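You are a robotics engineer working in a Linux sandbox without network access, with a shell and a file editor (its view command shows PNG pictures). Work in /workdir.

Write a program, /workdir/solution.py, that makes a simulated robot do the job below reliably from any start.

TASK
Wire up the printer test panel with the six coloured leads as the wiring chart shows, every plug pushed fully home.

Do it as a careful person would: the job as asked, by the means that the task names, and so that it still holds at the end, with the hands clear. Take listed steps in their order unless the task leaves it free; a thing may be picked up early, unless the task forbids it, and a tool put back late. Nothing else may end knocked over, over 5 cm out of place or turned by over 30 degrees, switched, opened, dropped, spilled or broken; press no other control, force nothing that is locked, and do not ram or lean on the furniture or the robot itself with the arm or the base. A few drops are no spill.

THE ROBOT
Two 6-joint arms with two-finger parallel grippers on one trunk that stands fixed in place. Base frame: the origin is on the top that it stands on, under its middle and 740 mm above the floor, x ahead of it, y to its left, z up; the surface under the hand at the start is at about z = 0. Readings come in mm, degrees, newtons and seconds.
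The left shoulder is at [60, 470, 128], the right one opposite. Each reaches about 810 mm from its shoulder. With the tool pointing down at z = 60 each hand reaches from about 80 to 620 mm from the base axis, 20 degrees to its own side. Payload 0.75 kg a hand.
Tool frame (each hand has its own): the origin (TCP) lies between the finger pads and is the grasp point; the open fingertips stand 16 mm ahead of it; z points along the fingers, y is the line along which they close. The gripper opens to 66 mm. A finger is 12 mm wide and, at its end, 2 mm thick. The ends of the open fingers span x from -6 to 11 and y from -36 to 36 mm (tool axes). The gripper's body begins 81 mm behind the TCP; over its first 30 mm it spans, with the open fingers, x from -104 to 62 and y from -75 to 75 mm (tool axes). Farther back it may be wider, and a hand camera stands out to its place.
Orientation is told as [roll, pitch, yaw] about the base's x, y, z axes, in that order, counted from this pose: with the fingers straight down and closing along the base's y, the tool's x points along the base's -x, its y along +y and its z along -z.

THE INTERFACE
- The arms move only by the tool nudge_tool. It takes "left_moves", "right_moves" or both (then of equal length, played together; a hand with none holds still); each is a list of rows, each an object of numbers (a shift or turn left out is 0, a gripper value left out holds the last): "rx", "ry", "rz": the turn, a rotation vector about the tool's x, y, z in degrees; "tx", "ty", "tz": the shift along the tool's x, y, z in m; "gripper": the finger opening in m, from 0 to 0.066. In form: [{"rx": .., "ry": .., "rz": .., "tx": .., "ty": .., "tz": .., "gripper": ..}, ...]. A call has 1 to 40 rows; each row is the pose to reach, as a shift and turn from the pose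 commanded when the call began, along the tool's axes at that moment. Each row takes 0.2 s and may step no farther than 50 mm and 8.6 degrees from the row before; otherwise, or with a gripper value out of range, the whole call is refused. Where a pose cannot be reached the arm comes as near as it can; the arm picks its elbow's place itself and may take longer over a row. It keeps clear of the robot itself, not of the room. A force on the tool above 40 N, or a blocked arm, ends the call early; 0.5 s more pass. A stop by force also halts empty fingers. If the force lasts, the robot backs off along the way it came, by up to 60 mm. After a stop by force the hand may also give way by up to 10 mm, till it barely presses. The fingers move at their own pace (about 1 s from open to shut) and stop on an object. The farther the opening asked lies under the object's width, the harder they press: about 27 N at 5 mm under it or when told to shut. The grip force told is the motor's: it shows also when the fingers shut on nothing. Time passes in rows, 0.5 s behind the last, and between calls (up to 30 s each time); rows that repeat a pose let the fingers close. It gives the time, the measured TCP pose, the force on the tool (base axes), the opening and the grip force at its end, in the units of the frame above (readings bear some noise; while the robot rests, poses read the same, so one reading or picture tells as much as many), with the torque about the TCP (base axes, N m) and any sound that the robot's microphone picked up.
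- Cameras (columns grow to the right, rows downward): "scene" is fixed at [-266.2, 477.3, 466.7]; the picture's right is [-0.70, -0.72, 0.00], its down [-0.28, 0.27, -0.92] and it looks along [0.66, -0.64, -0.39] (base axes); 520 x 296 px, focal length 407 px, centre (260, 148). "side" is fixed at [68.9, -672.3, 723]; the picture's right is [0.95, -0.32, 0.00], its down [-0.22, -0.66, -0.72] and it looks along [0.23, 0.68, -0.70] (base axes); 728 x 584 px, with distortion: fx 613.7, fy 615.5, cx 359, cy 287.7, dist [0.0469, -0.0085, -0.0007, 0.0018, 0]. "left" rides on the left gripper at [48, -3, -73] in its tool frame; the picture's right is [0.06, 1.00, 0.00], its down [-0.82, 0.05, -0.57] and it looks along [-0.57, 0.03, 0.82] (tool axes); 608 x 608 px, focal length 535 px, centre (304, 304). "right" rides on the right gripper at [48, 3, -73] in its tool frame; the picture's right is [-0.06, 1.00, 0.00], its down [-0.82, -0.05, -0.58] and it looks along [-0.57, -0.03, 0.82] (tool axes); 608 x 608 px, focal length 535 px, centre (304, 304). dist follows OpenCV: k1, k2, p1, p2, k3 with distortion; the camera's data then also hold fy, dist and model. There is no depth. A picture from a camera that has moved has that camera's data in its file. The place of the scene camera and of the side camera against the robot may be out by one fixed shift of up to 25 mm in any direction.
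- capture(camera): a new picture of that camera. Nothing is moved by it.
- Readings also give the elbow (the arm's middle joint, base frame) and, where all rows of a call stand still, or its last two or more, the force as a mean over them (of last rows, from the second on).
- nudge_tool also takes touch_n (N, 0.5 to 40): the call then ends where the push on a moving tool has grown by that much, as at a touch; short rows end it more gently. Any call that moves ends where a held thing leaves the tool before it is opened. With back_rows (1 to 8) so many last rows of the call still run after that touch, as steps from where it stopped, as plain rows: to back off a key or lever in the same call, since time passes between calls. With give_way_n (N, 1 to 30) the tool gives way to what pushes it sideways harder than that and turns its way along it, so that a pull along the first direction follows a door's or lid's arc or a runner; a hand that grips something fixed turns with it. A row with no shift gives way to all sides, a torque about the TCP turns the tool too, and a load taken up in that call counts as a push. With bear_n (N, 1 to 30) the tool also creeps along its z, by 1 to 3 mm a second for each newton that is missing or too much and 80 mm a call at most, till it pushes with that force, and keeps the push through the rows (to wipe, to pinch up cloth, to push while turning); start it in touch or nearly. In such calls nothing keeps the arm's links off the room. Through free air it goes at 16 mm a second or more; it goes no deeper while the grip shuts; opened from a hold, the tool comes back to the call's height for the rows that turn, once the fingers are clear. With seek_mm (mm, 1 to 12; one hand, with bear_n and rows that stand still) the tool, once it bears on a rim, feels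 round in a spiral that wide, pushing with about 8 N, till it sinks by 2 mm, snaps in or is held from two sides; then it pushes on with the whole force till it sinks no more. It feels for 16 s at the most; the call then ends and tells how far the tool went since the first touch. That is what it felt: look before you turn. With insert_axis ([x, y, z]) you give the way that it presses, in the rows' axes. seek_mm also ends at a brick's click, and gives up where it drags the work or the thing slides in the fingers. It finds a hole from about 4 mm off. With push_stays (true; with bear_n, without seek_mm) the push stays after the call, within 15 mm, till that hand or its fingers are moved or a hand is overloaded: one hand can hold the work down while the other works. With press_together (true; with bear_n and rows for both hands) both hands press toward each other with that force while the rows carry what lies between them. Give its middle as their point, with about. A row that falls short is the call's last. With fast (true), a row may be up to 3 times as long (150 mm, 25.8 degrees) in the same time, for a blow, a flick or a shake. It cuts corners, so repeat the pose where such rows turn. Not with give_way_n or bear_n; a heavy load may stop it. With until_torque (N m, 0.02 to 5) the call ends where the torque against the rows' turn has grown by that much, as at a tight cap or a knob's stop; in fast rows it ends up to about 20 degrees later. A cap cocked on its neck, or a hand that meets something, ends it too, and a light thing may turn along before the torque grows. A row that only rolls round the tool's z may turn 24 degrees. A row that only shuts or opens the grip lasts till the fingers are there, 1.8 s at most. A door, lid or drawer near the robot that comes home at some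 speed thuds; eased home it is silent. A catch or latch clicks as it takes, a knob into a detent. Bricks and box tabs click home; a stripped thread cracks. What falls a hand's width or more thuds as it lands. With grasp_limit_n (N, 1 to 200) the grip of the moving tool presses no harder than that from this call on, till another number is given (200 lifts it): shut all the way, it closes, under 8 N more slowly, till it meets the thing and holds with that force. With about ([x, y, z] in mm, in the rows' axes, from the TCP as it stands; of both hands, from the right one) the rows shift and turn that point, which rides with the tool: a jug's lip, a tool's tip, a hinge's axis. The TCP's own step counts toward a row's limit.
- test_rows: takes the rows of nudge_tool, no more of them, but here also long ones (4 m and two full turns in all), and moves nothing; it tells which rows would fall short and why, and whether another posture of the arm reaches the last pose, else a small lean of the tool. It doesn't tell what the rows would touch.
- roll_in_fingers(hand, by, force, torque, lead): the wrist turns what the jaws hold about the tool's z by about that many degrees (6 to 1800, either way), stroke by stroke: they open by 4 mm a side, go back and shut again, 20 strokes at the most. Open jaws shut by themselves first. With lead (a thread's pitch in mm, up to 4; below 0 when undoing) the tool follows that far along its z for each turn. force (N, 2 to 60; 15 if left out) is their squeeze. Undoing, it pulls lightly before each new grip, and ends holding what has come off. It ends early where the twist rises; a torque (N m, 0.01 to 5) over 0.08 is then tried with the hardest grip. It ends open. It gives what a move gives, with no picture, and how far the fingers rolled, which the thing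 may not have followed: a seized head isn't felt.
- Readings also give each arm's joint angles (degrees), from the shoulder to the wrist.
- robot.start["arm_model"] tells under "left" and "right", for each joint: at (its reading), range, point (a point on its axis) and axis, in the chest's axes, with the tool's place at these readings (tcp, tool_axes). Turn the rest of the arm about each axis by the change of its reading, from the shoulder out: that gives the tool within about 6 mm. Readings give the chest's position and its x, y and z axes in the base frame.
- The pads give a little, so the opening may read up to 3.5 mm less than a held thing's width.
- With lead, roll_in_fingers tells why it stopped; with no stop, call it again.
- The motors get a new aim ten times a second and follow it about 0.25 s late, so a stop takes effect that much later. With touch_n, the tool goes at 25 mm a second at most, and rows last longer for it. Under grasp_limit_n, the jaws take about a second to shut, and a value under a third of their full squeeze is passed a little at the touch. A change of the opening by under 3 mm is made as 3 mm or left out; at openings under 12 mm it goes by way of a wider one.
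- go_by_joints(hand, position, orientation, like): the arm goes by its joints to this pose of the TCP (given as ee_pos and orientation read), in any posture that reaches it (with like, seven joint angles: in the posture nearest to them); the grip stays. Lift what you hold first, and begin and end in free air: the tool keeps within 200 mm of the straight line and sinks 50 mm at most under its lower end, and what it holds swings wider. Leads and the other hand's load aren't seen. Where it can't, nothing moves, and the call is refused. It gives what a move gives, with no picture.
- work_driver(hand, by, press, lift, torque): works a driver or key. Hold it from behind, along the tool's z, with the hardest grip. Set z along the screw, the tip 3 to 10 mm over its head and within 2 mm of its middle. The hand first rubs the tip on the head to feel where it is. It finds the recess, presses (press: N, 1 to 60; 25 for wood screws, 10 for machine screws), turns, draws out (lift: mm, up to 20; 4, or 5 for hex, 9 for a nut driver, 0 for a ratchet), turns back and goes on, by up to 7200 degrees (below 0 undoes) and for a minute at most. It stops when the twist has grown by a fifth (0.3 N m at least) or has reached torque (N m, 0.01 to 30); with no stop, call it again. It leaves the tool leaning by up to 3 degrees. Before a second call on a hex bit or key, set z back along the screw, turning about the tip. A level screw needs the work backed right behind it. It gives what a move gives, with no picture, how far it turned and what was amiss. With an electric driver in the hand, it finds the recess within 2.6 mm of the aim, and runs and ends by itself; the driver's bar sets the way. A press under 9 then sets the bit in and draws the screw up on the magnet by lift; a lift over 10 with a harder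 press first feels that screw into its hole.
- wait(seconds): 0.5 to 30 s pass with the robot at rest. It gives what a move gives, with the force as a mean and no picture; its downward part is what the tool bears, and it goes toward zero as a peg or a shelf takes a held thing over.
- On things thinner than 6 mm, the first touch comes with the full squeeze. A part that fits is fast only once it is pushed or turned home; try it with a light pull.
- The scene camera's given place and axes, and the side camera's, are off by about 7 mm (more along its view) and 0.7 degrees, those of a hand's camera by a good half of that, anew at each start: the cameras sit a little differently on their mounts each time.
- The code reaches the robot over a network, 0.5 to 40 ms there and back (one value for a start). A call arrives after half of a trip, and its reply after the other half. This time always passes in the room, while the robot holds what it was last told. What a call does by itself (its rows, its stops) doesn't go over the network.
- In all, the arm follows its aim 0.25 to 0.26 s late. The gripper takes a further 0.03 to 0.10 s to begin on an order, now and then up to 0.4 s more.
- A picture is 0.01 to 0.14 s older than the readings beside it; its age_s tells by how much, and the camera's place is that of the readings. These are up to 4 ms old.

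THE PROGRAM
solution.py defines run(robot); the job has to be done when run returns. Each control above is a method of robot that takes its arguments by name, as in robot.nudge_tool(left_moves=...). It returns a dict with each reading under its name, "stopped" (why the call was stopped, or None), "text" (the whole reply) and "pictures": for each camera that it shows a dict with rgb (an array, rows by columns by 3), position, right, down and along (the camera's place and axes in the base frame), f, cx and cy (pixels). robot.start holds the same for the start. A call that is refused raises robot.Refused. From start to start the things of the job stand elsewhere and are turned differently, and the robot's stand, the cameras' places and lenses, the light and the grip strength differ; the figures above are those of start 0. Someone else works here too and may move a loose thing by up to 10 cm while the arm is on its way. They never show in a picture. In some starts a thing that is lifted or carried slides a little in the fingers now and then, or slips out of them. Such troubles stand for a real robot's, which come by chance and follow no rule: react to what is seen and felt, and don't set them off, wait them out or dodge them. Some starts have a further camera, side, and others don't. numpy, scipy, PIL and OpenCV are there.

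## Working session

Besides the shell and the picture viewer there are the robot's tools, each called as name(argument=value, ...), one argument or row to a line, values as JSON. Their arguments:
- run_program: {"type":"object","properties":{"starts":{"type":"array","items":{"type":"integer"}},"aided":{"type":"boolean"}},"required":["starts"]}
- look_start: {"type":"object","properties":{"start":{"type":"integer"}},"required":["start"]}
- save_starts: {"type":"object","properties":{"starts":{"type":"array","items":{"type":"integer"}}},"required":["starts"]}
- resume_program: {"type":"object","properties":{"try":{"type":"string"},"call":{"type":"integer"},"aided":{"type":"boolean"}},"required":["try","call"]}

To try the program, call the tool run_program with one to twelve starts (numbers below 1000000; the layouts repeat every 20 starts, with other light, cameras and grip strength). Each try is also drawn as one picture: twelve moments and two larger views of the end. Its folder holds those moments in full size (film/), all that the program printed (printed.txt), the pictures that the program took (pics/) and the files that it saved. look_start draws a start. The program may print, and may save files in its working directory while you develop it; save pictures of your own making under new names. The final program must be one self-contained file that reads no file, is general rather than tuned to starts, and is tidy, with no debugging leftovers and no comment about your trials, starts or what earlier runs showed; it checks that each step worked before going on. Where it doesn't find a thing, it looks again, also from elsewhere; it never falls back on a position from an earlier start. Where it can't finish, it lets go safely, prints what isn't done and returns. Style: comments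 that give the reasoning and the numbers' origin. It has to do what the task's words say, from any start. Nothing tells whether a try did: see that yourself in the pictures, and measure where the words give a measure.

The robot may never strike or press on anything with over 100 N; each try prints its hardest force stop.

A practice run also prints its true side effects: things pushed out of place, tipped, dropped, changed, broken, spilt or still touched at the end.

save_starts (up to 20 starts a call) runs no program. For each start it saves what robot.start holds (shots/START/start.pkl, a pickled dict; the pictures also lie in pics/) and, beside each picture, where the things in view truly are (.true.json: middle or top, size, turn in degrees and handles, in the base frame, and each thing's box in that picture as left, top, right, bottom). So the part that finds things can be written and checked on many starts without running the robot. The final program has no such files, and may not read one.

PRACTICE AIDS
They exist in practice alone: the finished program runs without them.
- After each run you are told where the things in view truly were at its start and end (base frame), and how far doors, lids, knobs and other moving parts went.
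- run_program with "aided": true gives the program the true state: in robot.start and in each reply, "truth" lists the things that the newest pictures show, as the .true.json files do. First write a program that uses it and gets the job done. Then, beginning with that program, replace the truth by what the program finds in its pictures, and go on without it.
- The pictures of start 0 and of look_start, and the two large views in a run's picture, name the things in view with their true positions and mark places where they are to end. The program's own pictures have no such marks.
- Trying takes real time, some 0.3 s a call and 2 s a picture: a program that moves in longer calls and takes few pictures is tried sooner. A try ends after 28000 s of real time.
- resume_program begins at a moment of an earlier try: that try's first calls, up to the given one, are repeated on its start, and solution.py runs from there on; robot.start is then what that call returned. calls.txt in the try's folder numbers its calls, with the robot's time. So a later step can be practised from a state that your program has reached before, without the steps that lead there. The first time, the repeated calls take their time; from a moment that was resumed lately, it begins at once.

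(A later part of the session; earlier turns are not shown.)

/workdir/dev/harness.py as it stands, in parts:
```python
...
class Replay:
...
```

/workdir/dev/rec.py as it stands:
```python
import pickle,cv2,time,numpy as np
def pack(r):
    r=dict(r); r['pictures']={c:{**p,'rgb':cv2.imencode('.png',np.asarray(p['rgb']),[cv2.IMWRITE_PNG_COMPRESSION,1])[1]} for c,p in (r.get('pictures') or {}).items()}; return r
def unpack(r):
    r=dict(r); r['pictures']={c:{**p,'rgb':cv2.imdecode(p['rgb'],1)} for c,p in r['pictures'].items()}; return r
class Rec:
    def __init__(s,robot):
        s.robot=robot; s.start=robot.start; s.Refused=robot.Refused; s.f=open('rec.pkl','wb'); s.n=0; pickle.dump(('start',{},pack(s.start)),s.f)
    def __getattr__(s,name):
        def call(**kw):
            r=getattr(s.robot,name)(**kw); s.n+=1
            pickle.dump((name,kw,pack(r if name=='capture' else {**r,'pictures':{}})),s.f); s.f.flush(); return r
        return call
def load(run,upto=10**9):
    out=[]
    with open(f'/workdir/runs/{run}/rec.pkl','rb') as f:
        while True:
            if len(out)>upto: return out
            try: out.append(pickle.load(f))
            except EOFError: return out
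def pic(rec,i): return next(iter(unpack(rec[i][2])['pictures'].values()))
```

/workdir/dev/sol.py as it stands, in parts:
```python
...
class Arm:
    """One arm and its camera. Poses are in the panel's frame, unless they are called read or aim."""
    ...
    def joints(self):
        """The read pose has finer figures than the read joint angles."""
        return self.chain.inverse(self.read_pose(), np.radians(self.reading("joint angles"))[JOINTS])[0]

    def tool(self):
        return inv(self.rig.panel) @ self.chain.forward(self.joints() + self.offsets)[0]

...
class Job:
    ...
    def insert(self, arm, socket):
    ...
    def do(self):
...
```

```bash
cd /workdir; cat src/a_shapes.py src/b_vision.py
```

```text
"""Wires the printer test panel as its chart shows, with two arms and their hand cameras.

The arms' readings are degrees off and a slot forgives only about 2 mm, so the work is steered by
sight: the known outlines of fingers, sockets and plugs are fitted to the hand cameras' pictures.
Each view of the panel also refines a model of the arms' errors, which carries a hand from one
view to the next. Lengths are in mm, forces in N, and poses are 4 x 4 matrices.
"""
import itertools
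from collections import namedtuple

import cv2
import numpy as np
from numpy.linalg import inv, norm
from scipy.spatial.transform import Rotation


class Setback(Exception):
    """A step did not work; the job recovers and tries again."""


# ---------------------------------------------------------------------------------- geometry

def pose(x=0.0, y=0.0, z=0.0, roll=0.0, pitch=0.0, yaw=0.0):
    matrix = np.eye(4)
    matrix[:3, :3] = Rotation.from_euler("xyz", [roll, pitch, yaw], degrees=True).as_matrix()
    matrix[:3, 3] = x, y, z
    return matrix


def angles(matrix):
    """Roll, pitch and yaw in degrees."""
    return Rotation.from_matrix(matrix[:3, :3]).as_euler("xyz", degrees=True)


def twist(vector):
    """The pose of a shift and a rotation vector."""
    matrix = np.eye(4)
    matrix[:3, :3] = Rotation.from_rotvec(vector[3:]).as_matrix()
    matrix[:3, 3] = vector[:3]
    return matrix


def untwist(matrix):
    return np.r_[matrix[:3, 3], Rotation.from_matrix(matrix[:3, :3]).as_rotvec()]


def apply(matrix, points):
    return np.asarray(points, float) @ matrix[:3, :3].T + matrix[:3, 3]


def distance(a, b):
    return norm(a[:3, 3] - b[:3, 3])


def between(a, b, share):
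    return a @ twist(share * untwist(inv(a) @ b))


def subdivide(start, stops, mm, degrees):
    """Poses along the straight lines through the stops, no farther apart than given."""
    poses = []
    for stop in stops:
        step = untwist(inv(start) @ stop)
        count = int(max(norm(step[:3]) / mm, np.degrees(norm(step[3:])) / degrees)) + 1
        poses += [between(start, stop, (k + 1) / count) for k in range(count)]
        start = stop
    return poses


def spread(mm, degrees, pivot=(0, 0, 0)):
    """Covariance of a pose that is this unsure in place and in turn about the pivot."""
    lever = np.eye(6)
    lever[:3, 3:] = np.cross(np.eye(3), pivot)
    sigma = np.r_[np.broadcast_to(mm, 3), np.radians(np.broadcast_to(degrees, 3))]
    return lever @ np.diag(sigma ** 2) @ lever.T


def grid(xs, ys, zs):
    return np.array(list(itertools.product(xs, ys, zs)), float)


def blocked(eye, points, low, high):
    """Which sight lines from the eye to the points pass through the box from low to high."""
    rays = points - eye + 1e-9
    a, b = (np.array(low) - eye) / rays, (np.array(high) - eye) / rays
    enter, leave = np.minimum(a, b).max(1), np.maximum(a, b).min(1)
    return (enter < leave) & (enter < 1) & (leave > 0)


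# ------------------------------------------------------------------------------------- shapes
# Sizes of the panel, plugs and fingers are measured in the hand cameras' pictures.
# Panel frame: origin on the mat under the middle of the control box's face, x into the sockets,
# y to the left. All twelve sockets lie in the plane x = 0, labelled in the order of the chart's
# rows: the box's at a pitch of 34, the devices' at a pitch of 80 on both sides of it.

Socket = namedtuple("Socket", "name row y on_device half_slot")
LABELS = ("X", "Y", "Z", "E", "FAN", "STOP")
HALF_SLOTS = (6.1, 6.1, 6.1, 6.1, 4.1, 4.1)
BOX = [Socket(f"control box {LABELS[row]}", row, (2.5 - row) * 34, False, HALF_SLOTS[row])
       for row in range(6)]
DEVICES = [Socket(f"device {LABELS[row]}", row, y, True, HALF_SLOTS[row])
           for row, y in enumerate((335, 255, 175, -175, -255, -335))]
SOCKETS = BOX + DEVICES
SLOT_Z = 19.5
MAT_THICKNESS = 12.0

# Plug frame: origin in the middle of the 20 x 16 x 10 body, x along the nose. The plug is home
# when its body meets the socket's face, that is, with the whole nose inside.
NOSE = 7.3
TIP = 10 + NOSE
_ROUND = grid((0, 1), (0, 1), (0, 1))[1:]
BODY = np.concatenate([corner * ([9.2, 7.25, 4.25] + 0.75 * _ROUND / norm(_ROUND, axis=1)[:, None])
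                       for corner in grid((-1, 1), (-1, 1), (-1, 1))])

# A lead's colour, the weights of red, green and blue that set it off from the mat, the fingers
# and the cream sockets, and the half width of its plugs' noses.
Lead = namedtuple("Lead", "colour channel half_nose")
CHANNELS = {"red": (1, -0.5, -0.5), "green": (-0.5, 1, -0.5), "blue": (-0.7, -0.1, 0.8),
            "yellow": (0.5, 0.5, -1), "orange": (0.9, 0, -0.9), "white": (0, 0.3, 0.7)}
HUES = {"red": (0, 13), "orange": (24, 12), "yellow": (48, 12), "green": (135, 35),
        "blue": (218, 22)}
CREAM = np.array([1, 0, -0.35])
MAT_RGB = np.array([80.0, 92.0, 102.0])

DOWN = pose(pitch=180)  # the tool with its fingers straight down, closing along y


def mouth(socket):
    return pose(0, socket.y, SLOT_Z)


def plugged(socket, depth=NOSE):
    """A plug in line with the socket, its tip this deep inside."""
    return mouth(socket) @ pose(depth - TIP)


def nose_corners(lead):
    """The nose is 5.7 high and ends in a 1.2 chamfer."""
    half = lead.half_nose
    return np.r_[grid((10, TIP - 1.2), (-half, half), (-2.85, 2.85)),
                 grid((TIP,), (1.2 - half, half - 1.2), (-1.65, 1.65))]


def finger_corners(opening, side):
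    """A finger's silhouette as its camera sees it, in the tool frame: far edge, tip, near edge."""
    return np.array([[-16.6, 4.0, -23.8], [-2.1, 0, 16.2], [9.2, 0, 16.0], [8.0, 2.0, 15.5],
                     [12.95, 13.15, -9.5]]) * [1, side, 1] + [0, side * (opening / 2 - 0.07), 0]


# ------------------------------------------------------------------------------------- vision

Fit = namedtuple("Fit", "pose cov count share")


class Picture:
    """A hand camera's picture; free marks the pixels that no finger or held plug covers."""

    def __init__(self, data):
        self.rgb = cv2.GaussianBlur(np.asarray(data["rgb"], np.float32), (0, 0), 0.7)
        self.f = data["f"]
        self.centre = np.array([data["cx"], data["cy"]]) - 0.5
        self.free = np.ones(self.rgb.shape[:2], np.uint8)

    def project(self, frame, points):
        points = apply(frame, points)
        return self.centre + self.f * points[..., :2] / np.maximum(points[..., 2:], 1.0)

    def inside(self, pixels, margin=3):
        return ((pixels > margin) & (pixels < np.array(self.free.shape[::-1]) - margin)).all(-1)

    def sample(self, image, pixels):
        if not pixels.size:
            return np.zeros(pixels.shape[:-1] + image.shape[2:], image.dtype)
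        rows = pixels.reshape(-1, pixels.shape[-2], 2).astype(np.float32)
        values = cv2.remap(image, rows, None, cv2.INTER_LINEAR, borderMode=cv2.BORDER_REPLICATE)
        return values.reshape(pixels.shape[:-1] + image.shape[2:])

    def shows(self, frame, points):
        pixels = self.project(frame, points)
        return self.inside(pixels) & (self.sample(self.free, pixels) > 0)

    def hide(self, polygon):
        corners = [np.round(polygon).astype(np.int32)]
        cv2.fillPoly(self.free, corners, 0)
        cv2.polylines(self.free, corners, True, 0, 8)

    def hide_body(self, frame, corners):
        self.hide(cv2.convexHull(np.float32(self.project(frame, corners)))[:, 0])

    def from_above(self, image, frame, corner, size, step, **how):
        """The image on a level plane of the frame: rows along x, columns along y."""
        camera = np.array([[self.f, 0, self.centre[0]], [0, self.f, self.centre[1]], [0, 0, 1]])
        warp = camera @ np.c_[frame[:3, 1] * step, frame[:3, 0] * step, apply(frame, corner)]
        return cv2.warpPerspective(image, warp, (int(size[1] / step), int(size[0] / step)),
                                   flags=cv2.INTER_NEAREST | cv2.WARP_INVERSE_MAP, **how)

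    def silhouette(self, frame, corners, step=3.0):
        """Points every few pixels round a convex body, and their outward normals in the picture."""
        pixels, depth = self.project(frame, corners), np.maximum(apply(frame, corners)[:, 2], 1.0)
        first = cv2.convexHull(pixels.astype(np.float32), returnPoints=False)[:, 0]
        second = np.roll(first, -1)
        along = pixels[second] - pixels[first]
        length = norm(along, axis=1)
        counts = np.where(length > 5, np.minimum((length - 3) // step + 1, 120), 0).astype(int)
        edge = np.repeat(np.arange(len(first)), counts)
        index = np.arange(len(edge)) - np.repeat(np.cumsum(counts) - counts, counts)
        a, b, length = first[edge], second[edge], length[edge]
        share = (2 + (index + 0.5) / counts[edge] * (length - 4)) / length
        share = share * depth[a] / (share * depth[a] + (1 - share) * depth[b])  # perspective
        return (corners[a] + (corners[b] - corners[a]) * share[:, None],
                along[edge][:, ::-1] * [1, -1] / length[:, None])

    def edges(self, pixels, normals, channels, reach):
        """How far along each normal its channel falls most steeply, and how steeply."""
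        offsets = np.arange(-reach - 1.5, reach + 1.6, 0.5)
        lines = pixels[:, None] + offsets[:, None] * normals[:, None]
        across = (normals[:, ::-1] * [1, -1])[:, None]
        colours = sum(self.sample(self.rgb, lines + k * across) for k in (-1, 0, 1)) / 3
        profile = np.einsum("ntc,nc->nt", colours, channels)
        fall = (profile[:, :-4] - profile[:, 4:]) / 2
        before, fall, after, offsets = fall[:, :-2], fall[:, 1:-1], fall[:, 2:], offsets[3:-3]
        peak = (fall >= before) & (fall > after)
        best = np.where(peak, fall * np.exp(-0.5 * (offsets / reach) ** 2), -1e3).argmax(1)
        a, b, c, peak = (values[np.arange(len(best)), best] for values in (before, fall, after, peak))
        vertex = 0.25 * (a - c) / np.minimum(a - 2 * b + c, -1e-6)
        return offsets[best] + np.where(peak, vertex, 0), np.where(peak, b, 0)


def fit_outline(picture, outline, prior, cov, reach):
    """A thing's pose in the camera's frame, from its edges within reach pixels of the prior's.

    outline(pose) gives points, normals and channels. The search narrows pass by pass, and far or
    faint edges lose their weight, so a cord across the thing does no harm. share is the part of
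    the outline that ends within 1.2 pixels of a clear edge.
    """
    frame, information = prior, inv(cov)
    for reach in np.geomspace(max(reach, 3), 2.5, 4):
        points, normals, channels = outline(frame)
        keep = picture.inside(picture.project(frame, points))
        if keep.sum() < 10:
            return Fit(prior, cov, 0, 0.0)
        points, normals, channels = points[keep], normals[keep], channels[keep]
        pixels = picture.project(frame, points)
        offsets, steepness = picture.edges(pixels, normals, channels, reach)
        found = pixels + offsets[:, None] * normals
        clear = np.clip(steepness / 2 - 1, 0, 1)  # the grain makes slopes of up to 2 a pixel
        for narrowing in (1.2, 0.8, 0.5, 0.4):
            seen = apply(frame, points)
            miss = ((found - picture.project(frame, points)) * normals).sum(1)
            slope = np.c_[normals, -(normals * seen[:, :2]).sum(1) / seen[:, 2]]
            slope = picture.f / seen[:, 2:] * slope @ frame[:3, :3]
            slope = np.c_[slope, np.cross(points, slope)]
            weight = clear * np.clip(1 - (miss / max(1.2, reach * narrowing)) ** 2, 0, 1) ** 2
            weight /= max(1, reach / 3) ** 2
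            normal = slope.T @ (slope * weight[:, None]) + information
            pull = slope.T @ (weight * miss) - information @ untwist(inv(prior) @ frame)
            frame = frame @ twist(np.linalg.solve(normal, pull))
    good = (np.abs(miss) < 1.2) & (clear > 0.5)
    return Fit(frame, inv(normal), int(good.sum()), float(good.mean()))


def join(parts):
    """One outline out of (points, normals, channel, which to keep)."""
    parts = [(points[keep], normals[keep], np.tile(channel, (int(keep.sum()), 1)))
             for points, normals, channel, keep in parts]
    empty = np.zeros((0, 3)), np.zeros((0, 2)), np.zeros((0, 3))
    return [np.concatenate(column) for column in zip(empty, *parts)]


def fit_fingers(picture, tool, opening):
    """The tool's pose in the camera's frame. The camera may sit 7 mm off in any direction, which
    is 40 pixels, so all such shifts are scored first by how much darker the fingers' side is."""
    def outline(frame):
        parts = []
        for side in (1, -1):
            corners = finger_corners(opening, side)
            for i, count in ((0, 30), (1, 12), (3, 30)):
                along = np.diff(picture.project(frame, corners[i:i + 2]), axis=0)[0]
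                points = np.linspace(corners[i], corners[i + 1], count + 4)[2:-2]
                normals = np.tile(side * along[::-1] * [1, -1] / norm(along), (count, 1))
                parts.append((points, normals, -np.ones(3) / 3, np.ones(count, bool)))
        return join(parts)

    points, normals, _ = outline(tool)
    shifts = grid(*[np.arange(-10, 10.1, 0.8)] * 3)
    pixels = picture.project(tool, points + shifts[:, None])
    light = np.log(picture.rgb.mean(2) + 10)
    contrast = (picture.sample(light, pixels + 4 * normals)
                - picture.sample(light, pixels - 4 * normals))
    score = np.clip(contrast, -0.3, 0.3).mean(1)
    return fit_outline(picture, outline, tool @ pose(*shifts[score.argmax()]), spread(3, 0.3), 8)


def socket_edges(picture, frame, socket, empty):
    """A socket's edges as (points, normals, channel): its dark slot, its cream frame or block."""
    y, half = socket.y, socket.half_slot
    if empty:
        slot = grid((0,), (y - half, y + half), (SLOT_Z - 3, SLOT_Z + 3))
        yield (*picture.silhouette(frame, slot), -CREAM)
    if socket.on_device:
        # From above, a block's top and front are equally bright, and from low down the motor
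        # behind it shines. So its top counts by the rear edge or the front one, as the view is.
        eye = inv(frame)[:3, 3]
        steep = eye[2] - 31.7 > -eye[0]
        points, normals = picture.silhouette(frame, grid((0, 13), (y - 13, y + 13), (0, 31.7)))
        keep = steep | (points[:, 0] < 9)
        yield points[keep], normals[keep], CREAM
        if not steep:
            points, normals = picture.silhouette(frame, grid((0,), (y - 12, y + 12), (0, 31.7)))
            yield points[points[:, 2] > 31.6], normals[points[:, 2] > 31.6], -CREAM
    else:
        rim = grid((0,), (y - 10, y + 10), (SLOT_Z - 8, SLOT_Z + 8))
        yield (*picture.silhouette(frame, rim), CREAM)


def fit_panel(picture, prior, cov, filled, slack):
    """The panel's pose from the sockets in view, which may be up to slack mm off."""
    def outline(frame):
        parts, eye = [], inv(frame)[:3, 3]
        for socket in SOCKETS:
            centre = mouth(socket)[:3, 3]
            if apply(frame, centre)[2] < 40 or not picture.inside(picture.project(frame, centre), -40):
                continue
            for points, normals, channel in socket_edges(picture, frame, socket, socket not in filled):
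                keep = picture.shows(frame, points)
                for other in filled:
                    keep &= ~blocked(eye, points, (-21, other.y - 8.8, SLOT_Z - 5.8),
                                     (0, other.y + 8.8, SLOT_Z + 5.8))
                parts.append((points, normals, channel, keep))
        return join(parts)

    away = norm(inv(prior)[[0, 2], 3] - [0, SLOT_Z])
    return fit_outline(picture, outline, prior, cov, np.clip(slack * picture.f / away, 8, 24))


def socket_template(on_device, filled):
    """Points of a socket that are cream, none of them behind its plug, and dark points round it."""
    if on_device:
        cream = np.r_[grid((0,), (-10, 0, 10), (28,)), grid((2,), (-11, 11), (31.7,))]
        low = grid((0,), (-10.5, 10.5), (5, 20))
        dark = np.r_[grid((-4,), (-18, 18), (0,)), grid((0,), (-27, 27), (12, 24))]
    else:
        cream = grid((0,), (-8, -4, 0, 4, 8), (25.8,))
        low = np.r_[grid((0,), (-8.6, 8.6), (20,)), grid((0,), (-8, 8), (13.5,))]
        dark = np.r_[grid((0,), (-14, 14), (13, 20, 26)), grid((0,), (-12, 12), (7,))]
    return (cream if filled else np.r_[cream, low]), dark


def search_panel(picture, guess, filled, degrees):
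    """Fits of the panel within 130 x 170 mm and so many degrees of the guess, the best first."""
    corner, size = np.array([-190, -510, 0]), (380, 1020)
    light = np.log(np.maximum(picture.rgb @ CREAM, 0) + 12)
    light = np.where(picture.free > 0, light, np.nan).astype(np.float32)
    likeness = {}
    for kind in {(socket.on_device, socket in filled) for socket in SOCKETS}:
        cream, dark = (np.array([picture.from_above(light, guess, corner + point, size, 1.0,
                                                    borderValue=np.nan) for point in points])
                       for points in socket_template(*kind))
        known = (np.isnan(cream).sum(0) <= 1) & (np.isnan(dark).sum(0) <= 3)
        cream, dark = np.sort(np.nan_to_num(cream), 0), np.sort(np.nan_to_num(dark), 0)
        contrast = known * np.clip(cream[1:3].mean(0) - dark[-3:-1].mean(0), 0, 1)
        widened = cv2.dilate(cv2.GaussianBlur(contrast, (0, 0), 1.2), np.ones((9, 9)))
        # A place in view that is no socket counts against a pose that puts one there.
        likeness[kind] = (cv2.GaussianBlur(widened, (0, 0), 2)
                          - 0.2 * cv2.erode(known.astype(np.float32), np.ones((9, 9))))
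    x, y = np.mgrid[-130:131:2, -170:171:2]
    yaws = np.radians(np.arange(-degrees, degrees + 1))

    def votes(socket, yaw):
        rows = np.round(x - socket.y * np.sin(yaw) - corner[0]).astype(int)
        columns = np.round(y + socket.y * np.cos(yaw) - corner[1]).astype(int)
        return likeness[socket.on_device, socket in filled][np.clip(rows, 0, size[0] - 1), columns]

    score = np.array([sum(votes(socket, yaw) for socket in SOCKETS) for yaw in yaws])
    fits = []
    for _ in range(8):
        turn, i, j = np.unravel_index(score.argmax(), score.shape)
        start = guess @ pose(x[i, j], y[i, j], yaw=np.degrees(yaws[turn]))
        score[:, np.hypot((x - x[i, j]) / 3, y - y[i, j]) < 14] = -9
        cov = spread((15, 15, 8), (3.5, 3.5, 6), inv(start)[:3, 3])
        fits.append(fit_panel(picture, start, cov, filled, 6))
    return sorted(fits, key=merit, reverse=True)


def merit(fit):
    """Outline points that were found, less a fine for those that were not."""
    return fit.count - 0.7 * (fit.count / fit.share - fit.count) if fit.count else -np.inf


def fit_plug(picture, lead, prior, cov, slack, nose=True, held=False):
    """A plug's pose from the outlines of its body and nose, but for where cord and nose join."""
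    def outline(frame):
        eye = inv(frame)[:3, 3]
        points, normals = picture.silhouette(frame, BODY)
        keep = ~(blocked(eye, points, (-40, -2.8, -2.8), (-10, 2.8, 2.8))
                 | blocked(eye, points, (10, -6, -3.3), (18, 6, 3.3)))
        parts = [(points, normals, lead.channel, keep & (held | picture.shows(frame, points)))]
        if nose:
            points, normals = picture.silhouette(frame, nose_corners(lead))
            keep = ~blocked(eye, points, (-10.5, -8.5, -5.5), (10.5, 8.5, 5.5))
            parts.append((points, normals, CREAM, keep & (held | picture.shows(frame, points))))
        return join(parts)

    return fit_outline(picture, outline, prior, cov, slack * picture.f / max(prior[2, 3], 40))


def colour_masks(picture, white_balance):
    rgb = picture.rgb * np.float32(white_balance)
    hue, saturation, value = cv2.split(cv2.cvtColor(rgb / 255, cv2.COLOR_RGB2HSV))
    masks = {colour: (np.abs((hue - middle + 180) % 360 - 180) < width) & (value > 0.22)
             & (saturation > (0.38 if colour == "green" else 0.5))
             for colour, (middle, width) in HUES.items()}
    masks["white"] = (saturation < 0.3) & (value > 0.56) & (rgb[..., 0] > 125)
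    return {colour: np.float32(mask & (picture.free > 0)) for colour, mask in masks.items()}


class MatView:
    """A picture of the mat with the panel's pose in it, split into the leads' colours."""

    def __init__(self, picture, panel):
        self.picture, self.panel = picture, panel
        # Most of the mat is bare, so its median colour gives the light's strength and cast.
        points = grid(np.arange(-220, -10, 5), np.arange(-360, 360, 5), (0,))
        points = points[picture.shows(panel, points)]
        mat = picture.sample(picture.rgb, picture.project(panel, points))
        self.masks = colour_masks(picture, MAT_RGB / np.median(mat, 0) if len(mat) > 20 else 1)
        self.anything = np.maximum.reduce(list(self.masks.values()))

    def plugs(self, lead):
        """Poses of the lead's plugs that lie on the mat, in the panel's frame."""
        step, corner = 0.75, np.array([-330.0, -450.0, 6.0])
        own, anything = (self.picture.from_above(mask, self.panel, corner, (322, 900), step)
                         for mask in (self.masks[lead.colour], self.anything))
        bridged = anything * cv2.morphologyEx(own, cv2.MORPH_CLOSE, np.ones((9, 9)))  # cords on top
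        thickness = cv2.distanceTransform(np.uint8(bridged), cv2.DIST_L2, 5) * step
        thickness = cv2.GaussianBlur(thickness, (0, 0), 2)
        found = []
        for _ in range(6):
            i, j = np.unravel_index(thickness.argmax(), thickness.shape)
            if thickness[i, j] < 3.6:  # cords are 2 in radius, plugs 5 or more
                break
            cv2.circle(thickness, (int(j), int(i)), int(14 / step), 0, -1)
            fit = self.fit_at(lead, corner[0] + i * step, corner[1] + j * step)
            if fit.share > 0.55 and fit.count > 15:
                plug = inv(self.panel) @ fit.pose
                if all(distance(plug, other) > 12 for other in found):
                    found.append(plug)
        return found

    def fit_at(self, lead, x, y):
        """Tries all headings, flat and on edge: colour inside, nose ahead and cord behind."""
        picture, own, cream = self.picture, self.masks[lead.colour], self.masks["white"]
        shifts = grid(range(-4, 5, 2), range(-4, 5, 2), (0,))
        moved = (picture.project(self.panel, shifts + (x, y, 5))
                 - picture.project(self.panel, (x, y, 5)))[:, None]
        best = -np.inf, None, None

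        def cover(mask, pixels):
            return picture.sample(mask, pixels + moved).mean(1)

        for on_edge, yaw in itertools.product((0, 1), range(0, 360, 10)):
            frame = self.panel @ pose(x, y, 5 + 3 * on_edge, roll=90 * on_edge, yaw=yaw)
            points, normals = picture.silhouette(frame, grid((-10, 10), (-8, 8), (-5, 5)), 4)
            if len(points) < 8:
                continue
            rim, margin = picture.project(frame, points), 1.3 * picture.f / frame[2, 3] * normals
            score = cover(own, rim - margin) - cover(own, rim + margin) - 0.05 * on_edge
            score += 0.25 * cover(cream, picture.project(frame, grid((14.5, 16), (-2.5, 0, 2.5), (1,))))
            score += 0.2 * cover(own, picture.project(frame, grid((-16, -20, -24), (0,), (0,))))
            score -= 0.25 * cover(own, picture.project(frame, grid((22, 25), (0,), (0,))))
            if score.max() > best[0]:
                shift = self.panel[:3, :3] @ shifts[score.argmax()]
                best = score.max(), pose(*shift) @ frame, on_edge
        _, frame, on_edge = best
        if frame is None:
            return Fit(None, None, 0, 0.0)
        cov = spread((3, 1, 3), (6, 12, 6)) if on_edge else spread((3, 3, 1), (6, 6, 12))
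        return fit_plug(picture, lead, frame, cov, 2.5)

    def clutter(self, points, plug):
        """The share of the points (panel frame) that show a lead, this plug and its cord apart."""
        eye = inv(self.panel @ plug)[:3, 3]
        beyond = eye + 1.5 * (apply(inv(plug), points) - eye)
        own = (blocked(eye, beyond, (-11, -9, -6), (19, 9, 6))
               | blocked(eye, beyond, (-30, -3.5, -4), (-10, 3.5, 4)))
        covered = self.picture.sample(self.anything, self.picture.project(self.panel, points))
        return float(np.mean(np.where(self.picture.shows(self.panel, points), covered, 0.5) * ~own))

    def clear_place(self, near, allowed):
        """An allowed spot on the mat, as near to the given one as can be with 28 bare all round."""
        step, corner = 2.0, np.array([-250.0, -390.0, 8.0])
        bare = self.picture.from_above(self.picture.free * np.uint8(self.anything == 0), self.panel,
                                       corner, (250, 780), step)
        clearance = cv2.distanceTransform(bare, cv2.DIST_L2, 5) * step
        x, y = np.indices(bare.shape) * step + corner[:2, None, None]
        cost = np.hypot(x - near[0], y - near[1]) + 12 * np.maximum(28 - clearance, 0)
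        usable = (clearance > 10) & (-205 < x) & (x < -60) & (np.abs(y) < 345)
        spots = np.c_[x[usable], y[usable]][np.argsort(cost[usable])]
        for spot in spots[::4]:
            if allowed(pose(*spot)):
                return pose(*spot)
        raise Setback("no bare spot is found on the mat")


def read_chart(picture):
    """The leads' colours in the order of the chart's rows, or None.

    Each row joins the box's socket and the device of one name by a bar in the lead's colour.
    Every column of pixels that crosses five coloured bars on paper casts a vote. The white bar
    does not stand out: it is the gap between the others, or else comes last.
    """
    bright = picture.rgb[picture.rgb.min(2) >= np.percentile(picture.rgb.min(2), 92)]
    balance = 225 / np.median(bright, 0)
    masks = colour_masks(picture, balance)
    paper = (picture.rgb * balance).min(2) > 130
    on_paper = np.roll(paper, 9, 0) & np.roll(paper, -9, 0)
    votes = []
    for column in range(0, paper.shape[1], 3):
        # The hand cameras stand on their heads: the chart's top row is the picture's lowest.
        rows = {colour: np.flatnonzero(masks[colour][::-1, column] * on_paper[::-1, column])
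                for colour in HUES}
        if any(len(found) < 2 or np.ptp(found) > 16 for found in rows.values()):
            continue
        order = sorted(rows, key=lambda colour: rows[colour].mean())
        gaps = np.diff([rows[colour].mean() for colour in order])
        order.insert(gaps.argmax() + 1 if gaps.max() > 1.5 * np.median(gaps) else 5, "white")
        votes.append(tuple(order))
    return max(set(votes), key=votes.count) if len(votes) >= 5 else None
```

```bash
cd /workdir; cat dev/harness.py dev/wrapper.py dev/build.sh dev/aims.py; grep -n "" runs/013_start4/log.txt | tail -60 | cut -c1-220
```

```text
import sys,pickle,numpy as np,traceback
from rec import *
import sol
np.set_printoptions(precision=2,suppress=True,linewidth=220)
def attach(robot,setbacks=5,calls=900):
    r=Rec(robot); f=open('log.txt','w')
    count=[0]
    def note(*a):
        print(r.n,*a,file=f,flush=True); count[0]+=str(a[0])=='SETBACK'
        if count[0]>setbacks or r.n>calls: raise Done()
    sol.note=note; return r
class Done(BaseException): pass
class Replay:
    class Refused(Exception): pass
    def __init__(s,run,upto=None):
        s.rec=load(run,upto or 10**9); s.start=unpack(s.rec[0][2]); s.n=0; s.upto=upto or len(s.rec)-1
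    def __getattr__(s,name):
        def call(**kw):
            if s.n>=s.upto: raise Done()
            s.n+=1; nm,k,r=s.rec[s.n]
            if nm!=name: print('DIVERGED at',s.n,nm,name); raise Done()
            return unpack(r)
        return call

DRAWN={}
def spy(robot):
    """Records every outline fit, by call number, for drawing."""
    real=sol.fit_outline
    def fit(picture,outline,prior,cov,reach):
        f=real(picture,outline,prior,cov,reach); P,N,W=outline(f.pose); uv=picture.project(f.pose,P); k=picture.inside(uv) if len(P) else np.zeros(0,bool)
        good=np.zeros(len(P),bool)
        if k.any(): off,g=picture.edges(uv[k],N[k],W[k],2.5); good[k]=(abs(off)<1.2)&(g>3)
        DRAWN.setdefault(robot.n,[picture,[]])[1].append((uv,good)); return f
    sol.fit_outline=fit
def drawn(n,crop=None,z=2):
    picture,fits=DRAWN[n]; im=picture.rgb.clip(0,255).astype(np.uint8); im=cv2.resize(im,None,fx=z,fy=z,interpolation=cv2.INTER_CUBIC)
    for uv,good in fits:
        for q,g in zip(uv,good):
            if abs(q).max()<2000: cv2.circle(im,(int((q[0]*z+(z-1)/2)*16),int((q[1]*z+(z-1)/2)*16)),22,(0,255,0) if g else (255,0,255),-1,cv2.LINE_AA,4)
    im=im[::-1,::-1]
    return im if crop is None else im[crop[1]*z:crop[3]*z,crop[0]*z:crop[2]*z]

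def rebuild(robot,run,n):
    """The job's state after call n of an earlier try, joined to the live robot."""
    rp=Replay(run,n); job=sol.Job(rp)
    try: job.do()
    except Done: pass
    aim={a.side:sol.pose(*rp.start[a.side+'_ee_pos'],*rp.start[a.side+'_orientation'])@sol.DOWN for a in job.rig.arms}
    for name,kw,r in rp.rec[1:n+1]:
        for s in aim:
            if s+'_moves' in kw:
                w=kw[s+'_moves'][-1]; aim[s]=aim[s]@sol.twist(np.r_[[1000*w.get(k,0) for k in('tx','ty','tz')],np.radians([w.get(k,0) for k in('rx','ry','rz')])])
            if r['stopped']: aim[s]=sol.pose(*r[s+'_ee_pos'],*r[s+'_orientation'])@sol.DOWN
        if name=='go_by_joints': aim[kw['hand']]=sol.pose(*kw['position'],*kw['orientation'])@sol.DOWN
    for a in job.rig.arms: a.aim=aim[a.side]
    job.rig.robot=robot; job.rig.reply=robot.start
    return job
import sys; sys.path.insert(0,'/workdir/dev')
import harness, sol
def run(robot):
    try: sol.run(harness.attach(robot))
    except harness.Done: print('CUT OFF by the harness')
#!/bin/bash
cd /workdir/src && cat a_shapes.py b_vision.py c_arms.py d_job.py > /workdir/dev/sol.py
# aims.py run first last : commanded against measured poses
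import sys; sys.path.insert(0,'/workdir/dev')
import sol,pickle,numpy as np; from sol import *; from rec import load
np.set_printoptions(precision=1,suppress=True,linewidth=220)
def rp(r,s): return pose(*r[s+'_ee_pos'],*r[s+'_orientation'])@DOWN
a,b=int(sys.argv[2]),int(sys.argv[3])
for i,(name,kw,r) in enumerate(load(sys.argv[1],b)):
    if i==0: aim={s:rp(r,s) for s in('left','right')}; ch={s:Chain(r['arm_model'][s],np.array(r['chest position'])) for s in aim}; continue
    if name=='go_by_joints':
        aim[kw['hand']]=pose(*kw['position'],*kw['orientation'])@DOWN
        if i>=a: print(i,'GO',kw['hand'],np.array(kw['position']),np.array(r[kw['hand']+'_ee_pos']),r['stopped'],r['text'].split('\n')[-1][:150])
    if name!='nudge_tool': continue
    for s in aim:
        if s+'_moves' in kw:
            w=kw[s+'_moves'][-1]; aim[s]=aim[s]@twist(np.r_[[1000*w.get(k,0) for k in('tx','ty','tz')],np.radians([w.get(k,0) for k in('rx','ry','rz')])])
            m=rp(r,s); q=np.radians(r[s+'_joint angles'])[JOINTS]; dq=np.degrees(ch[s].inverse(aim[s],q)[0]-q)
            extra=[l for l in r['text'].split('\n') if not l.startswith(('left_','right_','time','chest','stops so'))and 'joints allow' not in l]
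            if i>=a: print(i,s[0],len(kw[s+'_moves']),m[:3,3],'off',aim[s][:3,3]-m[:3,3],'q',np.degrees(q),'dq',dq,'F',np.array(r[s+'_ft_force']),extra)
    if r['stopped']: aim={s:rp(r,s) for s in aim}
430:509   near [-2.6  1.4  0.3]
431:510   near [-0.8 -0.4  0.3]
432:512   held [-2.5 -0.3 -0.8 -0.5  1.  -1.3] 103 0.9 14.8
433:512   touch [ 0.9 -0.5  0.2] [-12.2  -0.2  11.4]
434:514   held [-2.5 -0.3 -0.8 -0.4  1.  -1.1] 105 0.92 14.8
435:514   push 7 0.8 [ 1.4 -0.4  0.3] [-12.9  -0.1   5.1] [ 7.6  2.9 19.4] [-107.7    5.5   15.5]
436:516   held [-2.5 -0.2 -0.7 -0.2  0.8 -0.9] 106 0.93 14.8
437:516   push 12 1.6 [ 2.3 -0.2  0.3] [-16.8   0.8   6. ] [ 7.9  2.8 20.3] [-107.8    5.5   15.5]
438:518   held [-2.5 -0.2 -0.8 -0.3  0.6 -0.9] 107 0.94 14.8
439:518   push 17 2.0 [ 2.8 -0.2  0.3] [-19.6  -0.1   3.5] [ 6.9  2.1 19.4] [-107.9    5.4   15.5]
440:520   held [-2.4 -0.2 -0.9 -0.1  0.5 -0.6] 111 0.97 14.8
441:520   push 21 2.7 [ 3.4 -0.2  0.8] [-17.9   0.6   0.2] [ 7.9  2.7 19.8] [-108.     5.4   15.4]
442:522   held [-2.3 -0.1 -1.   0.3  0.5 -0.1] 110 0.96 14.8
443:522   push 25 5.1 [5.8 0.2 0.5] [-18.5   2.1  -0.6] [ 8.5  2.9 19.3] [-108.2    5.3   15.4]
444:524   held [-2.2 -0.1 -1.1  0.5  0.3 -0.1] 110 0.96 14.8
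445:524   push 29 4.9 [6.2 0.3 0.3] [-31.4   1.3   8.4] [ 7.9  2.2 18.2] [-108.3    5.3   15.3]
446:526   held [-2.5 -0.1 -1.   0.4  0.9 -0. ] 111 0.97 14.8
447:526   push 33 5.3 [6.6 0.4 0.1] [-32.5  -0.8   5.9] [ 8.   2.3 19.4] [-108.4    5.2   15.3]
448:532   sight right 97 0.75 surprise 0.9
449:532 SEATED device STOP 7.5 89 1.0 255.0
450:534   sight right 108 0.99 surprise 1.0
451:536   sight right 152 1.0 surprise 1.1
452:536 PLUG device E yellow [-162.1 -201.3    5.2   -2.1    0.5  -91.2] 1
453:536   entry [((0, 30), 0.0), ((-4, 30), 0.008), ((4, 30), 0.008)] 0.0
454:536   ease right 25 244
455:538   sight right 0 0.0 surprise 0.0
456:538   close 65 [-163.2 -201.7    5.6   -0.2    0.3  -91.2] 89 1.0 tool [-30.    8.3  64.4]
457:540   sight right 0 0.0 surprise 0.0
458:540   close 13 [-163.6 -202.2    5.1   -0.3    1.   -91.2] 131 1.0 tool [ 0.5  7.9 15.2]
459:541   down [ 2.6  9.7  8.1  2.1 -1.   1.8]
460:543   held [-2.4  1.5 -7.7 -0.5  6.4 -1.2] 78 0.6 0.0
461:543 SETBACK device E the yellow plug is not well in the fingers
462:547   sight left 136 0.99 surprise 1.1
463:549   sight right 155 0.99 surprise 0.5
464:549 PLUG device E yellow [-161.5 -201.     5.2   -1.3    0.2  -92. ] 1
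465:549   entry [((0, 30), 0.0), ((-4, 30), 0.008), ((4, 30), 0.008)] 0.0
466:549   ease right 25 243
467:551   sight right 0 0.0 surprise 0.0
468:551   close 65 [-162.7 -201.2    5.6   -0.     0.7  -92.2] 89 1.0 tool [-30.3   8.7  62.9]
469:553   sight right 0 0.0 surprise 0.0
470:553   close 13 [-162.9 -201.6    5.1   -0.3    1.1  -91.9] 127 1.0 tool [-1.6  6.8 14.1]
471:555   down [ 0.   9.7  8.1  2.  -1.2  2.2]
472:557   held [-1.   0.8 -8.  -0.3 11.1 -1.3] 73 0.59 0.0
473:557 SETBACK device E the yellow plug is not well in the fingers
474:561   sight left 136 0.99 surprise 1.1
475:563   sight right 153 0.99 surprise 0.8
476:563 PLUG device E yellow [-160.8 -200.8    4.9   -1.1   -1.5  -92.4] 1
477:563   entry [((0, 30), 0.0), ((-4, 30), 0.008), ((4, 30), 0.008)] 0.0
478:563   ease right 25 242
479:565   sight right 0 0.0 surprise 0.0
480:565   close 65 [-162.3 -201.     5.9   -0.1    0.5  -92. ] 95 1.0 tool [-21.2   8.3  61.5]
481:567   sight right 0 0.0 surprise 0.0
482:567   close 13 [-162.5 -201.4    5.2   -0.1    0.7  -92. ] 145 1.0 tool [ 8.1  5.9 14.5]
483:569 SETBACK device E the right hand does not get where it should
484:572   sight left 136 0.99 surprise 1.0
485:573 SETBACK device E the right hand does not get where it should
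486:575   sight left 136 0.99 surprise 0.9
487:576 SETBACK panel the right hand does not get where it should
488:578   sight left 43 0.31 surprise 1.1
489:579 SETBACK panel the right hand does not get where it should
```

```bash
cd /workdir/dev; bash build.sh; cat > /tmp/t1.py <<'E'
import sys; sys.path.insert(0,'/workdir/dev')
import harness, sol, numpy as np
from sol import *
np.set_printoptions(precision=2,suppress=True,linewidth=220)
rp=harness.Replay('013_start4',541)
real=sol.Arm.move
def move(self,*stops,**k):
    real(self,*stops,**k)
    if rp.n>500 and self.side=='right':
        j=self.joints()
        print(rp.n,'miss',(self.tool()[:3,3]-stops[-1][:3,3]),'drag0',np.degrees(self.drag[:,0]),'drag1',np.degrees(self.drag[:,1]),'way',self.way,'q',np.degrees(j),'off',np.degrees(self.offsets))
sol.Arm.move=move
job=sol.Job(rp)
try: job.do()
except harness.Done: pass
E
time python3 /tmp/t1.py
```

```text
Chart: X red, Y green, Z blue, E yellow, FAN white, STOP orange
503 miss [-0.62  0.12 -1.05] drag0 [-0.19  0.09  0.   -1.21 -0.31  0.58] drag1 [0.26 0.48 0.41 0.12 0.08 0.15] way [-1.  1. -1. -1. -1.  1.] q [ 13.64 -11.8  142.48 -13.04  25.1   23.08] off [ 0.97  0.22 -0.18 -0.04 -0.58  0.14]
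505 miss [0.17 1.3  0.13] drag0 [-0.38  0.    0.16 -1.21 -0.56  0.29] drag1 [0.26 0.48 0.41 0.12 0.08 0.17] way [-1.  1. -1.  1. -1. -1.] q [ 12.93  -7.94 141.29 -13.    22.16  22.73] off [ 0.98  0.22 -0.17 -0.04 -0.58  0.16]
507 miss [-0.36 -0.8  -1.45] drag0 [-0.1  -0.12  0.08 -1.21 -0.32  0.29] drag1 [0.26 0.48 0.41 0.12 0.08 0.17] way [-1.  1. -1. -1. -1.  1.] q [ 12.26  -6.64 140.85 -13.45  20.55  22.16] off [ 0.98  0.22 -0.17 -0.05 -0.57  0.18]
508 miss [-0.75  0.78 -0.71] drag0 [-0.06 -0.16  0.07 -2.12 -0.36  0.29] drag1 [0.27 0.48 0.41 0.13 0.08 0.17] way [ 1.  1. -1. -1.  1.  1.] q [ 12.41  -6.08 139.97 -13.23  20.96  21.8 ] off [ 0.98  0.22 -0.17 -0.05 -0.57  0.18]
509 miss [-0.57  1.11  0.26] drag0 [-0.19 -0.11  0.06 -2.11 -0.45  1.14] drag1 [0.26 0.48 0.41 0.13 0.08 0.19] way [ 1.  1. -1. -1.  1.  1.] q [ 12.61  -5.89 139.58 -14.25  21.1   21.84] off [ 0.98  0.22 -0.17 -0.05 -0.57  0.18]
510 miss [ 0.63 -0.53  0.26] drag0 [-0.07 -0.09  0.06 -2.27 -0.25  1.65] drag1 [0.25 0.48 0.41 0.13 0.07 0.2 ] way [-1.  1. -1. -1. -1.  1.] q [ 12.15  -5.75 139.54 -13.95  20.63  22.06] off [ 0.98  0.22 -0.17 -0.05 -0.57  0.18]
511 miss [-2.07 -0.43  0.09] drag0 [-0.07 -0.09  0.06 -2.27 -0.25  1.65] drag1 [0.25 0.48 0.41 0.13 0.07 0.2 ] way [-1.  1. -1.  1.  1.  1.] q [ 12.25  -5.31 138.95 -14.3   21.18  23.17] off [ 0.98  0.22 -0.17 -0.05 -0.57  0.18]
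513 miss [-1.   -0.43  0.22] drag0 [-0.07 -0.09  0.06 -2.27 -0.25  1.65] drag1 [0.25 0.48 0.41 0.13 0.07 0.2 ] way [-1.  1. -1.  1. -1. -1.] q [ 12.22  -5.22 138.77 -14.14  21.35  22.81] off [ 0.98  0.22 -0.17 -0.05 -0.57  0.18]
515 miss [-0.61 -0.22  0.12] drag0 [-0.07 -0.09  0.06 -2.27 -0.25  1.65] drag1 [0.25 0.48 0.41 0.13 0.07 0.2 ] way [-1.  1. -1.  1. -1. -1.] q [ 12.24  -5.1  138.74 -14.4   21.08  23.26] off [ 0.98  0.22 -0.17 -0.05 -0.57  0.18]
517 miss [-1.1  -0.33  0.13] drag0 [-0.07 -0.09  0.06 -2.27 -0.25  1.65] drag1 [0.25 0.48 0.41 0.13 0.07 0.2 ] way [-1.  1. -1.  1. -1. -1.] q [ 12.15  -5.07 138.75 -14.23  20.9   22.67] off [ 0.98  0.22 -0.17 -0.05 -0.57  0.18]
519 miss [-1.   -0.44  0.53] drag0 [-0.07 -0.09  0.06 -2.27 -0.25  1.65] drag1 [0.25 0.48 0.41 0.13 0.07 0.2 ] way [-1.  1. -1.  1.  1. -1.] q [ 12.07  -5.09 138.71 -14.07  20.84  22.53] off [ 0.98  0.22 -0.17 -0.05 -0.57  0.18]
521 miss [ 0.69 -0.33  0.33] drag0 [-0.07 -0.09  0.06 -2.27 -0.25  1.65] drag1 [0.25 0.48 0.41 0.13 0.07 0.2 ] way [-1.  1. -1.  1.  1. -1.] q [ 12.06  -4.76 138.51 -14.59  20.45  23.11] off [ 0.98  0.22 -0.17 -0.05 -0.57  0.18]
523 miss [-1.1  -0.12  0.22] drag0 [-0.07 -0.09  0.06 -2.27 -0.25  1.65] drag1 [0.25 0.48 0.41 0.13 0.07 0.2 ] way [-1.  1. -1.  1.  1. -1.] q [ 12.17  -4.6  138.27 -14.82  20.8   23.51] off [ 0.98  0.22 -0.17 -0.05 -0.57  0.18]
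525 miss [-0.79 -0.04  0.21] drag0 [-0.07 -0.09  0.06 -2.27 -0.25  1.65] drag1 [0.25 0.48 0.41 0.13 0.07 0.2 ] way [-1.  1. -1.  1.  1. -1.] q [ 12.13  -4.43 137.98 -14.44  21.08  23.28] off [ 0.98  0.22 -0.17 -0.05 -0.57  0.18]
529 miss [-0.3  -2.05 -0.83] drag0 [-0.06 -0.08  0.05 -2.2  -0.18  1.57] drag1 [0.25 0.48 0.41 0.13 0.07 0.2 ] way [ 1. -1. -1.  1.  1. -1.] q [ 12.89 -12.09 136.72 -13.25  29.69  22.07] off [ 0.98  0.22 -0.17 -0.05 -0.57  0.18]
531 miss [-0.35 -2.71 -0.03] drag0 [ 0.01  0.07 -0.05 -2.09  0.04  1.54] drag1 [0.25 0.48 0.41 0.13 0.07 0.2 ] way [-1. -1. -1.  1.  1. -1.] q [ 12.4  -14.01 135.37  -9.42  34.8   19.  ] off [ 0.98  0.22 -0.17 -0.05 -0.57  0.18]
533 miss [-0.74 -7.27  0.48] drag0 [ 0.16  0.43 -0.25 -2.09 -0.03  0.96] drag1 [0.25 0.48 0.41 0.13 0.07 0.2 ] way [-1. -1. -1.  1.  1. -1.] q [ 11.32 -22.47 120.88   0.73  91.31  12.42] off [ 0.98  0.23 -0.17 -0.05 -0.55  0.18]
535 miss [ 6.95 -3.51 -0.09] drag0 [ 0.26  0.43 -0.25 -2.09 -0.15  0.54] drag1 [0.25 0.48 0.41 0.13 0.07 0.2 ] way [ 1.  1. -1. -1. -1.  1.] q [ 58.57 -26.16 123.39  -4.13  82.3   59.32] off [ 0.98  0.22 -0.15 -0.03 -0.57  0.18]
537 miss [ 6.46 -0.42 -0.23] drag0 [ 0.1   0.17 -0.15 -2.09  0.04  0.07] drag1 [0.25 0.48 0.41 0.13 0.07 0.2 ] way [-1.  1. -1.  1.  1.  1.] q [ 58.37   7.44 110.36 -14.78  84.35 153.32] off [ 0.99  0.22 -0.15 -0.02 -0.55  0.18]
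539 miss [ 6.91 -0.81  1.49] drag0 [-0.01 -0.01  0.18 -2.09 -0.13 -0.01] drag1 [0.25 0.48 0.41 0.13 0.07 0.2 ] way [-1.  1.  1.  1. -1. -1.] q [ 55.8    8.68 120.14 -16.31  73.5  153.38] off [ 0.99  0.22 -0.15 -0.02 -0.55  0.18]
541 miss [ 8.89 -2.58  8.04] drag0 [-0.11  0.73  0.52 -2.09 -0.91 -0.03] drag1 [0.26 0.48 0.41 0.13 0.07 0.2 ] way [-1.  1.  1.  1. -1.  1.] q [ 55.64   9.1  121.2  -17.07  71.56 153.89] off [ 0.99  0.22 -0.15 -0.02 -0.55  0.18]
real	0m14.109s
user	0m14.169s
sys	0m0.551s
```

```bash
cd /workdir/dev; grep -n -B6 "SEATED control box Y" ../runs/013_start4/log.txt | cut -c1-200; grep SEATED ../runs/013_start4/log.txt; cat replay.py; cat pics.py; cat rec.py; ls ../runs/013_start4 | head -20
```

```text
47-62   push 7 2.1 [ 2.4 -0.3 -0.8] [-3.7  5.9 -1. ] [ 6.7 -1.  18.5] [-106.2  255.3   15.9]
48-64   held [-0.4 -0.1  1.7  0.5 -2.3 -0. ] 115 1.0 14.8
49-64   push 12 2.1 [ 2.6 -0.2 -0.8] [-10.8   1.   -6.6] [ 7.   0.  19.9] [-106.2  255.3   15.9]
50-66   held [-0.3 -0.1  1.7  0.8 -2.8  0. ] 113 0.97 14.8
51-66   push 17 6.5 [ 7.   0.1 -0.7] [-12.5   4.5  -3.3] [ 7.5 -0.2 18.6] [-106.2  255.3   15.9]
52-72   sight right 380 0.92 surprise 0.4
53:72 SEATED control box Y 6.5 89 1.0 96.0
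72 SEATED control box Y 6.5 89 1.0 96.0
116 SEATED device Y 7.5 82 1.0 174.0
157 SEATED control box X 7.1 80 1.0 143.0
220 SEATED control box Z 7.2 87 1.0 119.0
259 SEATED device X 7.3 81 1.0 242.0
310 SEATED device Z 7.4 83 1.0 196.0
349 SEATED control box FAN 7.1 89 1.0 188.0
396 SEATED device FAN 7.2 85 1.0 242.0
440 SEATED control box STOP 7.3 89 1.0 189.0
484 SEATED control box E 7.3 89 1.0 176.0
532 SEATED device STOP 7.5 89 1.0 255.0
# replay.py run calls [crop] : reruns solution.py on a recording and draws the fits at these calls
import sys,os,importlib.util; sys.path.insert(0,'/workdir/dev')
import harness,sol; from harness import *; from sheet import sheet
run=sys.argv[1]; ids=[int(x) for x in sys.argv[2].split(',')]; crop=tuple(map(int,sys.argv[3].split(','))) if len(sys.argv)>3 and sys.argv[3]!='-' else None
rp=Replay(run,max(ids)+1); spy(rp)
def attach(r):
    sol.note=lambda *a: print(rp.n,*a) if min(ids)<=rp.n<=max(ids) else None
    return r
harness.attach=attach
spec=importlib.util.spec_from_file_location('s',f'/workdir/runs/{run}/solution.py'); m=importlib.util.module_from_spec(spec); spec.loader.exec_module(m)
try: m.run(rp)
except Done: pass
ids=[i for i in ids if i in DRAWN]; ims=[drawn(i,crop) for i in ids]
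cols=int(sys.argv[4]) if len(sys.argv)>4 else min(4,len(ids)); w=min(ims[0].shape[1],1800//cols)
sheet(ims,'/workdir/tmp/a.png',cols,(w,w*ims[0].shape[0]//ims[0].shape[1]),ids)
import sys,re; sys.path.insert(0,'/workdir/dev')
from rec import *; from sheet import *
run=sys.argv[1]; r=load(run); what=sys.argv[2]; cols=int(sys.argv[3]) if len(sys.argv)>3 else 4; size=int(sys.argv[4]) if len(sys.argv)>4 else 400
caps=[i for i,x in enumerate(r) if x[0]=='capture']
if re.fullmatch(r'\d+-\d+',what): a,b=map(int,what.split('-')); ids=[i for i in caps if a<=i<=b]
elif re.fullmatch(r'[\d,]+',what): ids=[max(c for c in caps if c<=int(x)) for x in what.split(',')]
else: ids=sorted({max(c for c in caps if c<=int(l.split()[0])) for l in open(f'/workdir/runs/{run}/log.txt') if re.search(what,l)})
print(ids); sheet([pic(r,i)['rgb'][::-1,::-1] for i in ids],'/workdir/tmp/a.png',cols,size,ids)
import pickle,cv2,time,numpy as np
def pack(r):
    r=dict(r); r['pictures']={c:{**p,'rgb':cv2.imencode('.png',np.asarray(p['rgb']),[cv2.IMWRITE_PNG_COMPRESSION,1])[1]} for c,p in (r.get('pictures') or {}).items()}; return r
def unpack(r):
    r=dict(r); r['pictures']={c:{**p,'rgb':cv2.imdecode(p['rgb'],1)} for c,p in r['pictures'].items()}; return r
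class Rec:
    def __init__(s,robot):
        s.robot=robot; s.start=robot.start; s.Refused=robot.Refused; s.f=open('rec.pkl','wb'); s.n=0; pickle.dump(('start',{},pack(s.start)),s.f)
    def __getattr__(s,name):
        def call(**kw):
            r=getattr(s.robot,name)(**kw); s.n+=1
            pickle.dump((name,kw,pack(r if name=='capture' else {**r,'pictures':{}})),s.f); s.f.flush(); return r
        return call
def load(run,upto=10**9):
    out=[]
    with open(f'/workdir/runs/{run}/rec.pkl','rb') as f:
        while True:
            if len(out)>upto: return out
            try: out.append(pickle.load(f))
            except EOFError: return out
def pic(rec,i): return next(iter(unpack(rec[i][2])['pictures'].values()))
calls.txt
film
film.png
log.txt
printed.txt
rec.pkl
solution.py
```

```bash
cd /workdir/dev; python3 pics.py 013_start4 72,157,220,440 2 608; cat ../runs/013_start4/printed.txt | tail -5
```

```text
[72, 157, 220, 440]
device E: the right hand does not get where it should
device E: the right hand does not get where it should
panel: the right hand does not get where it should
panel: the right hand does not get where it should
CUT OFF by the harness
```

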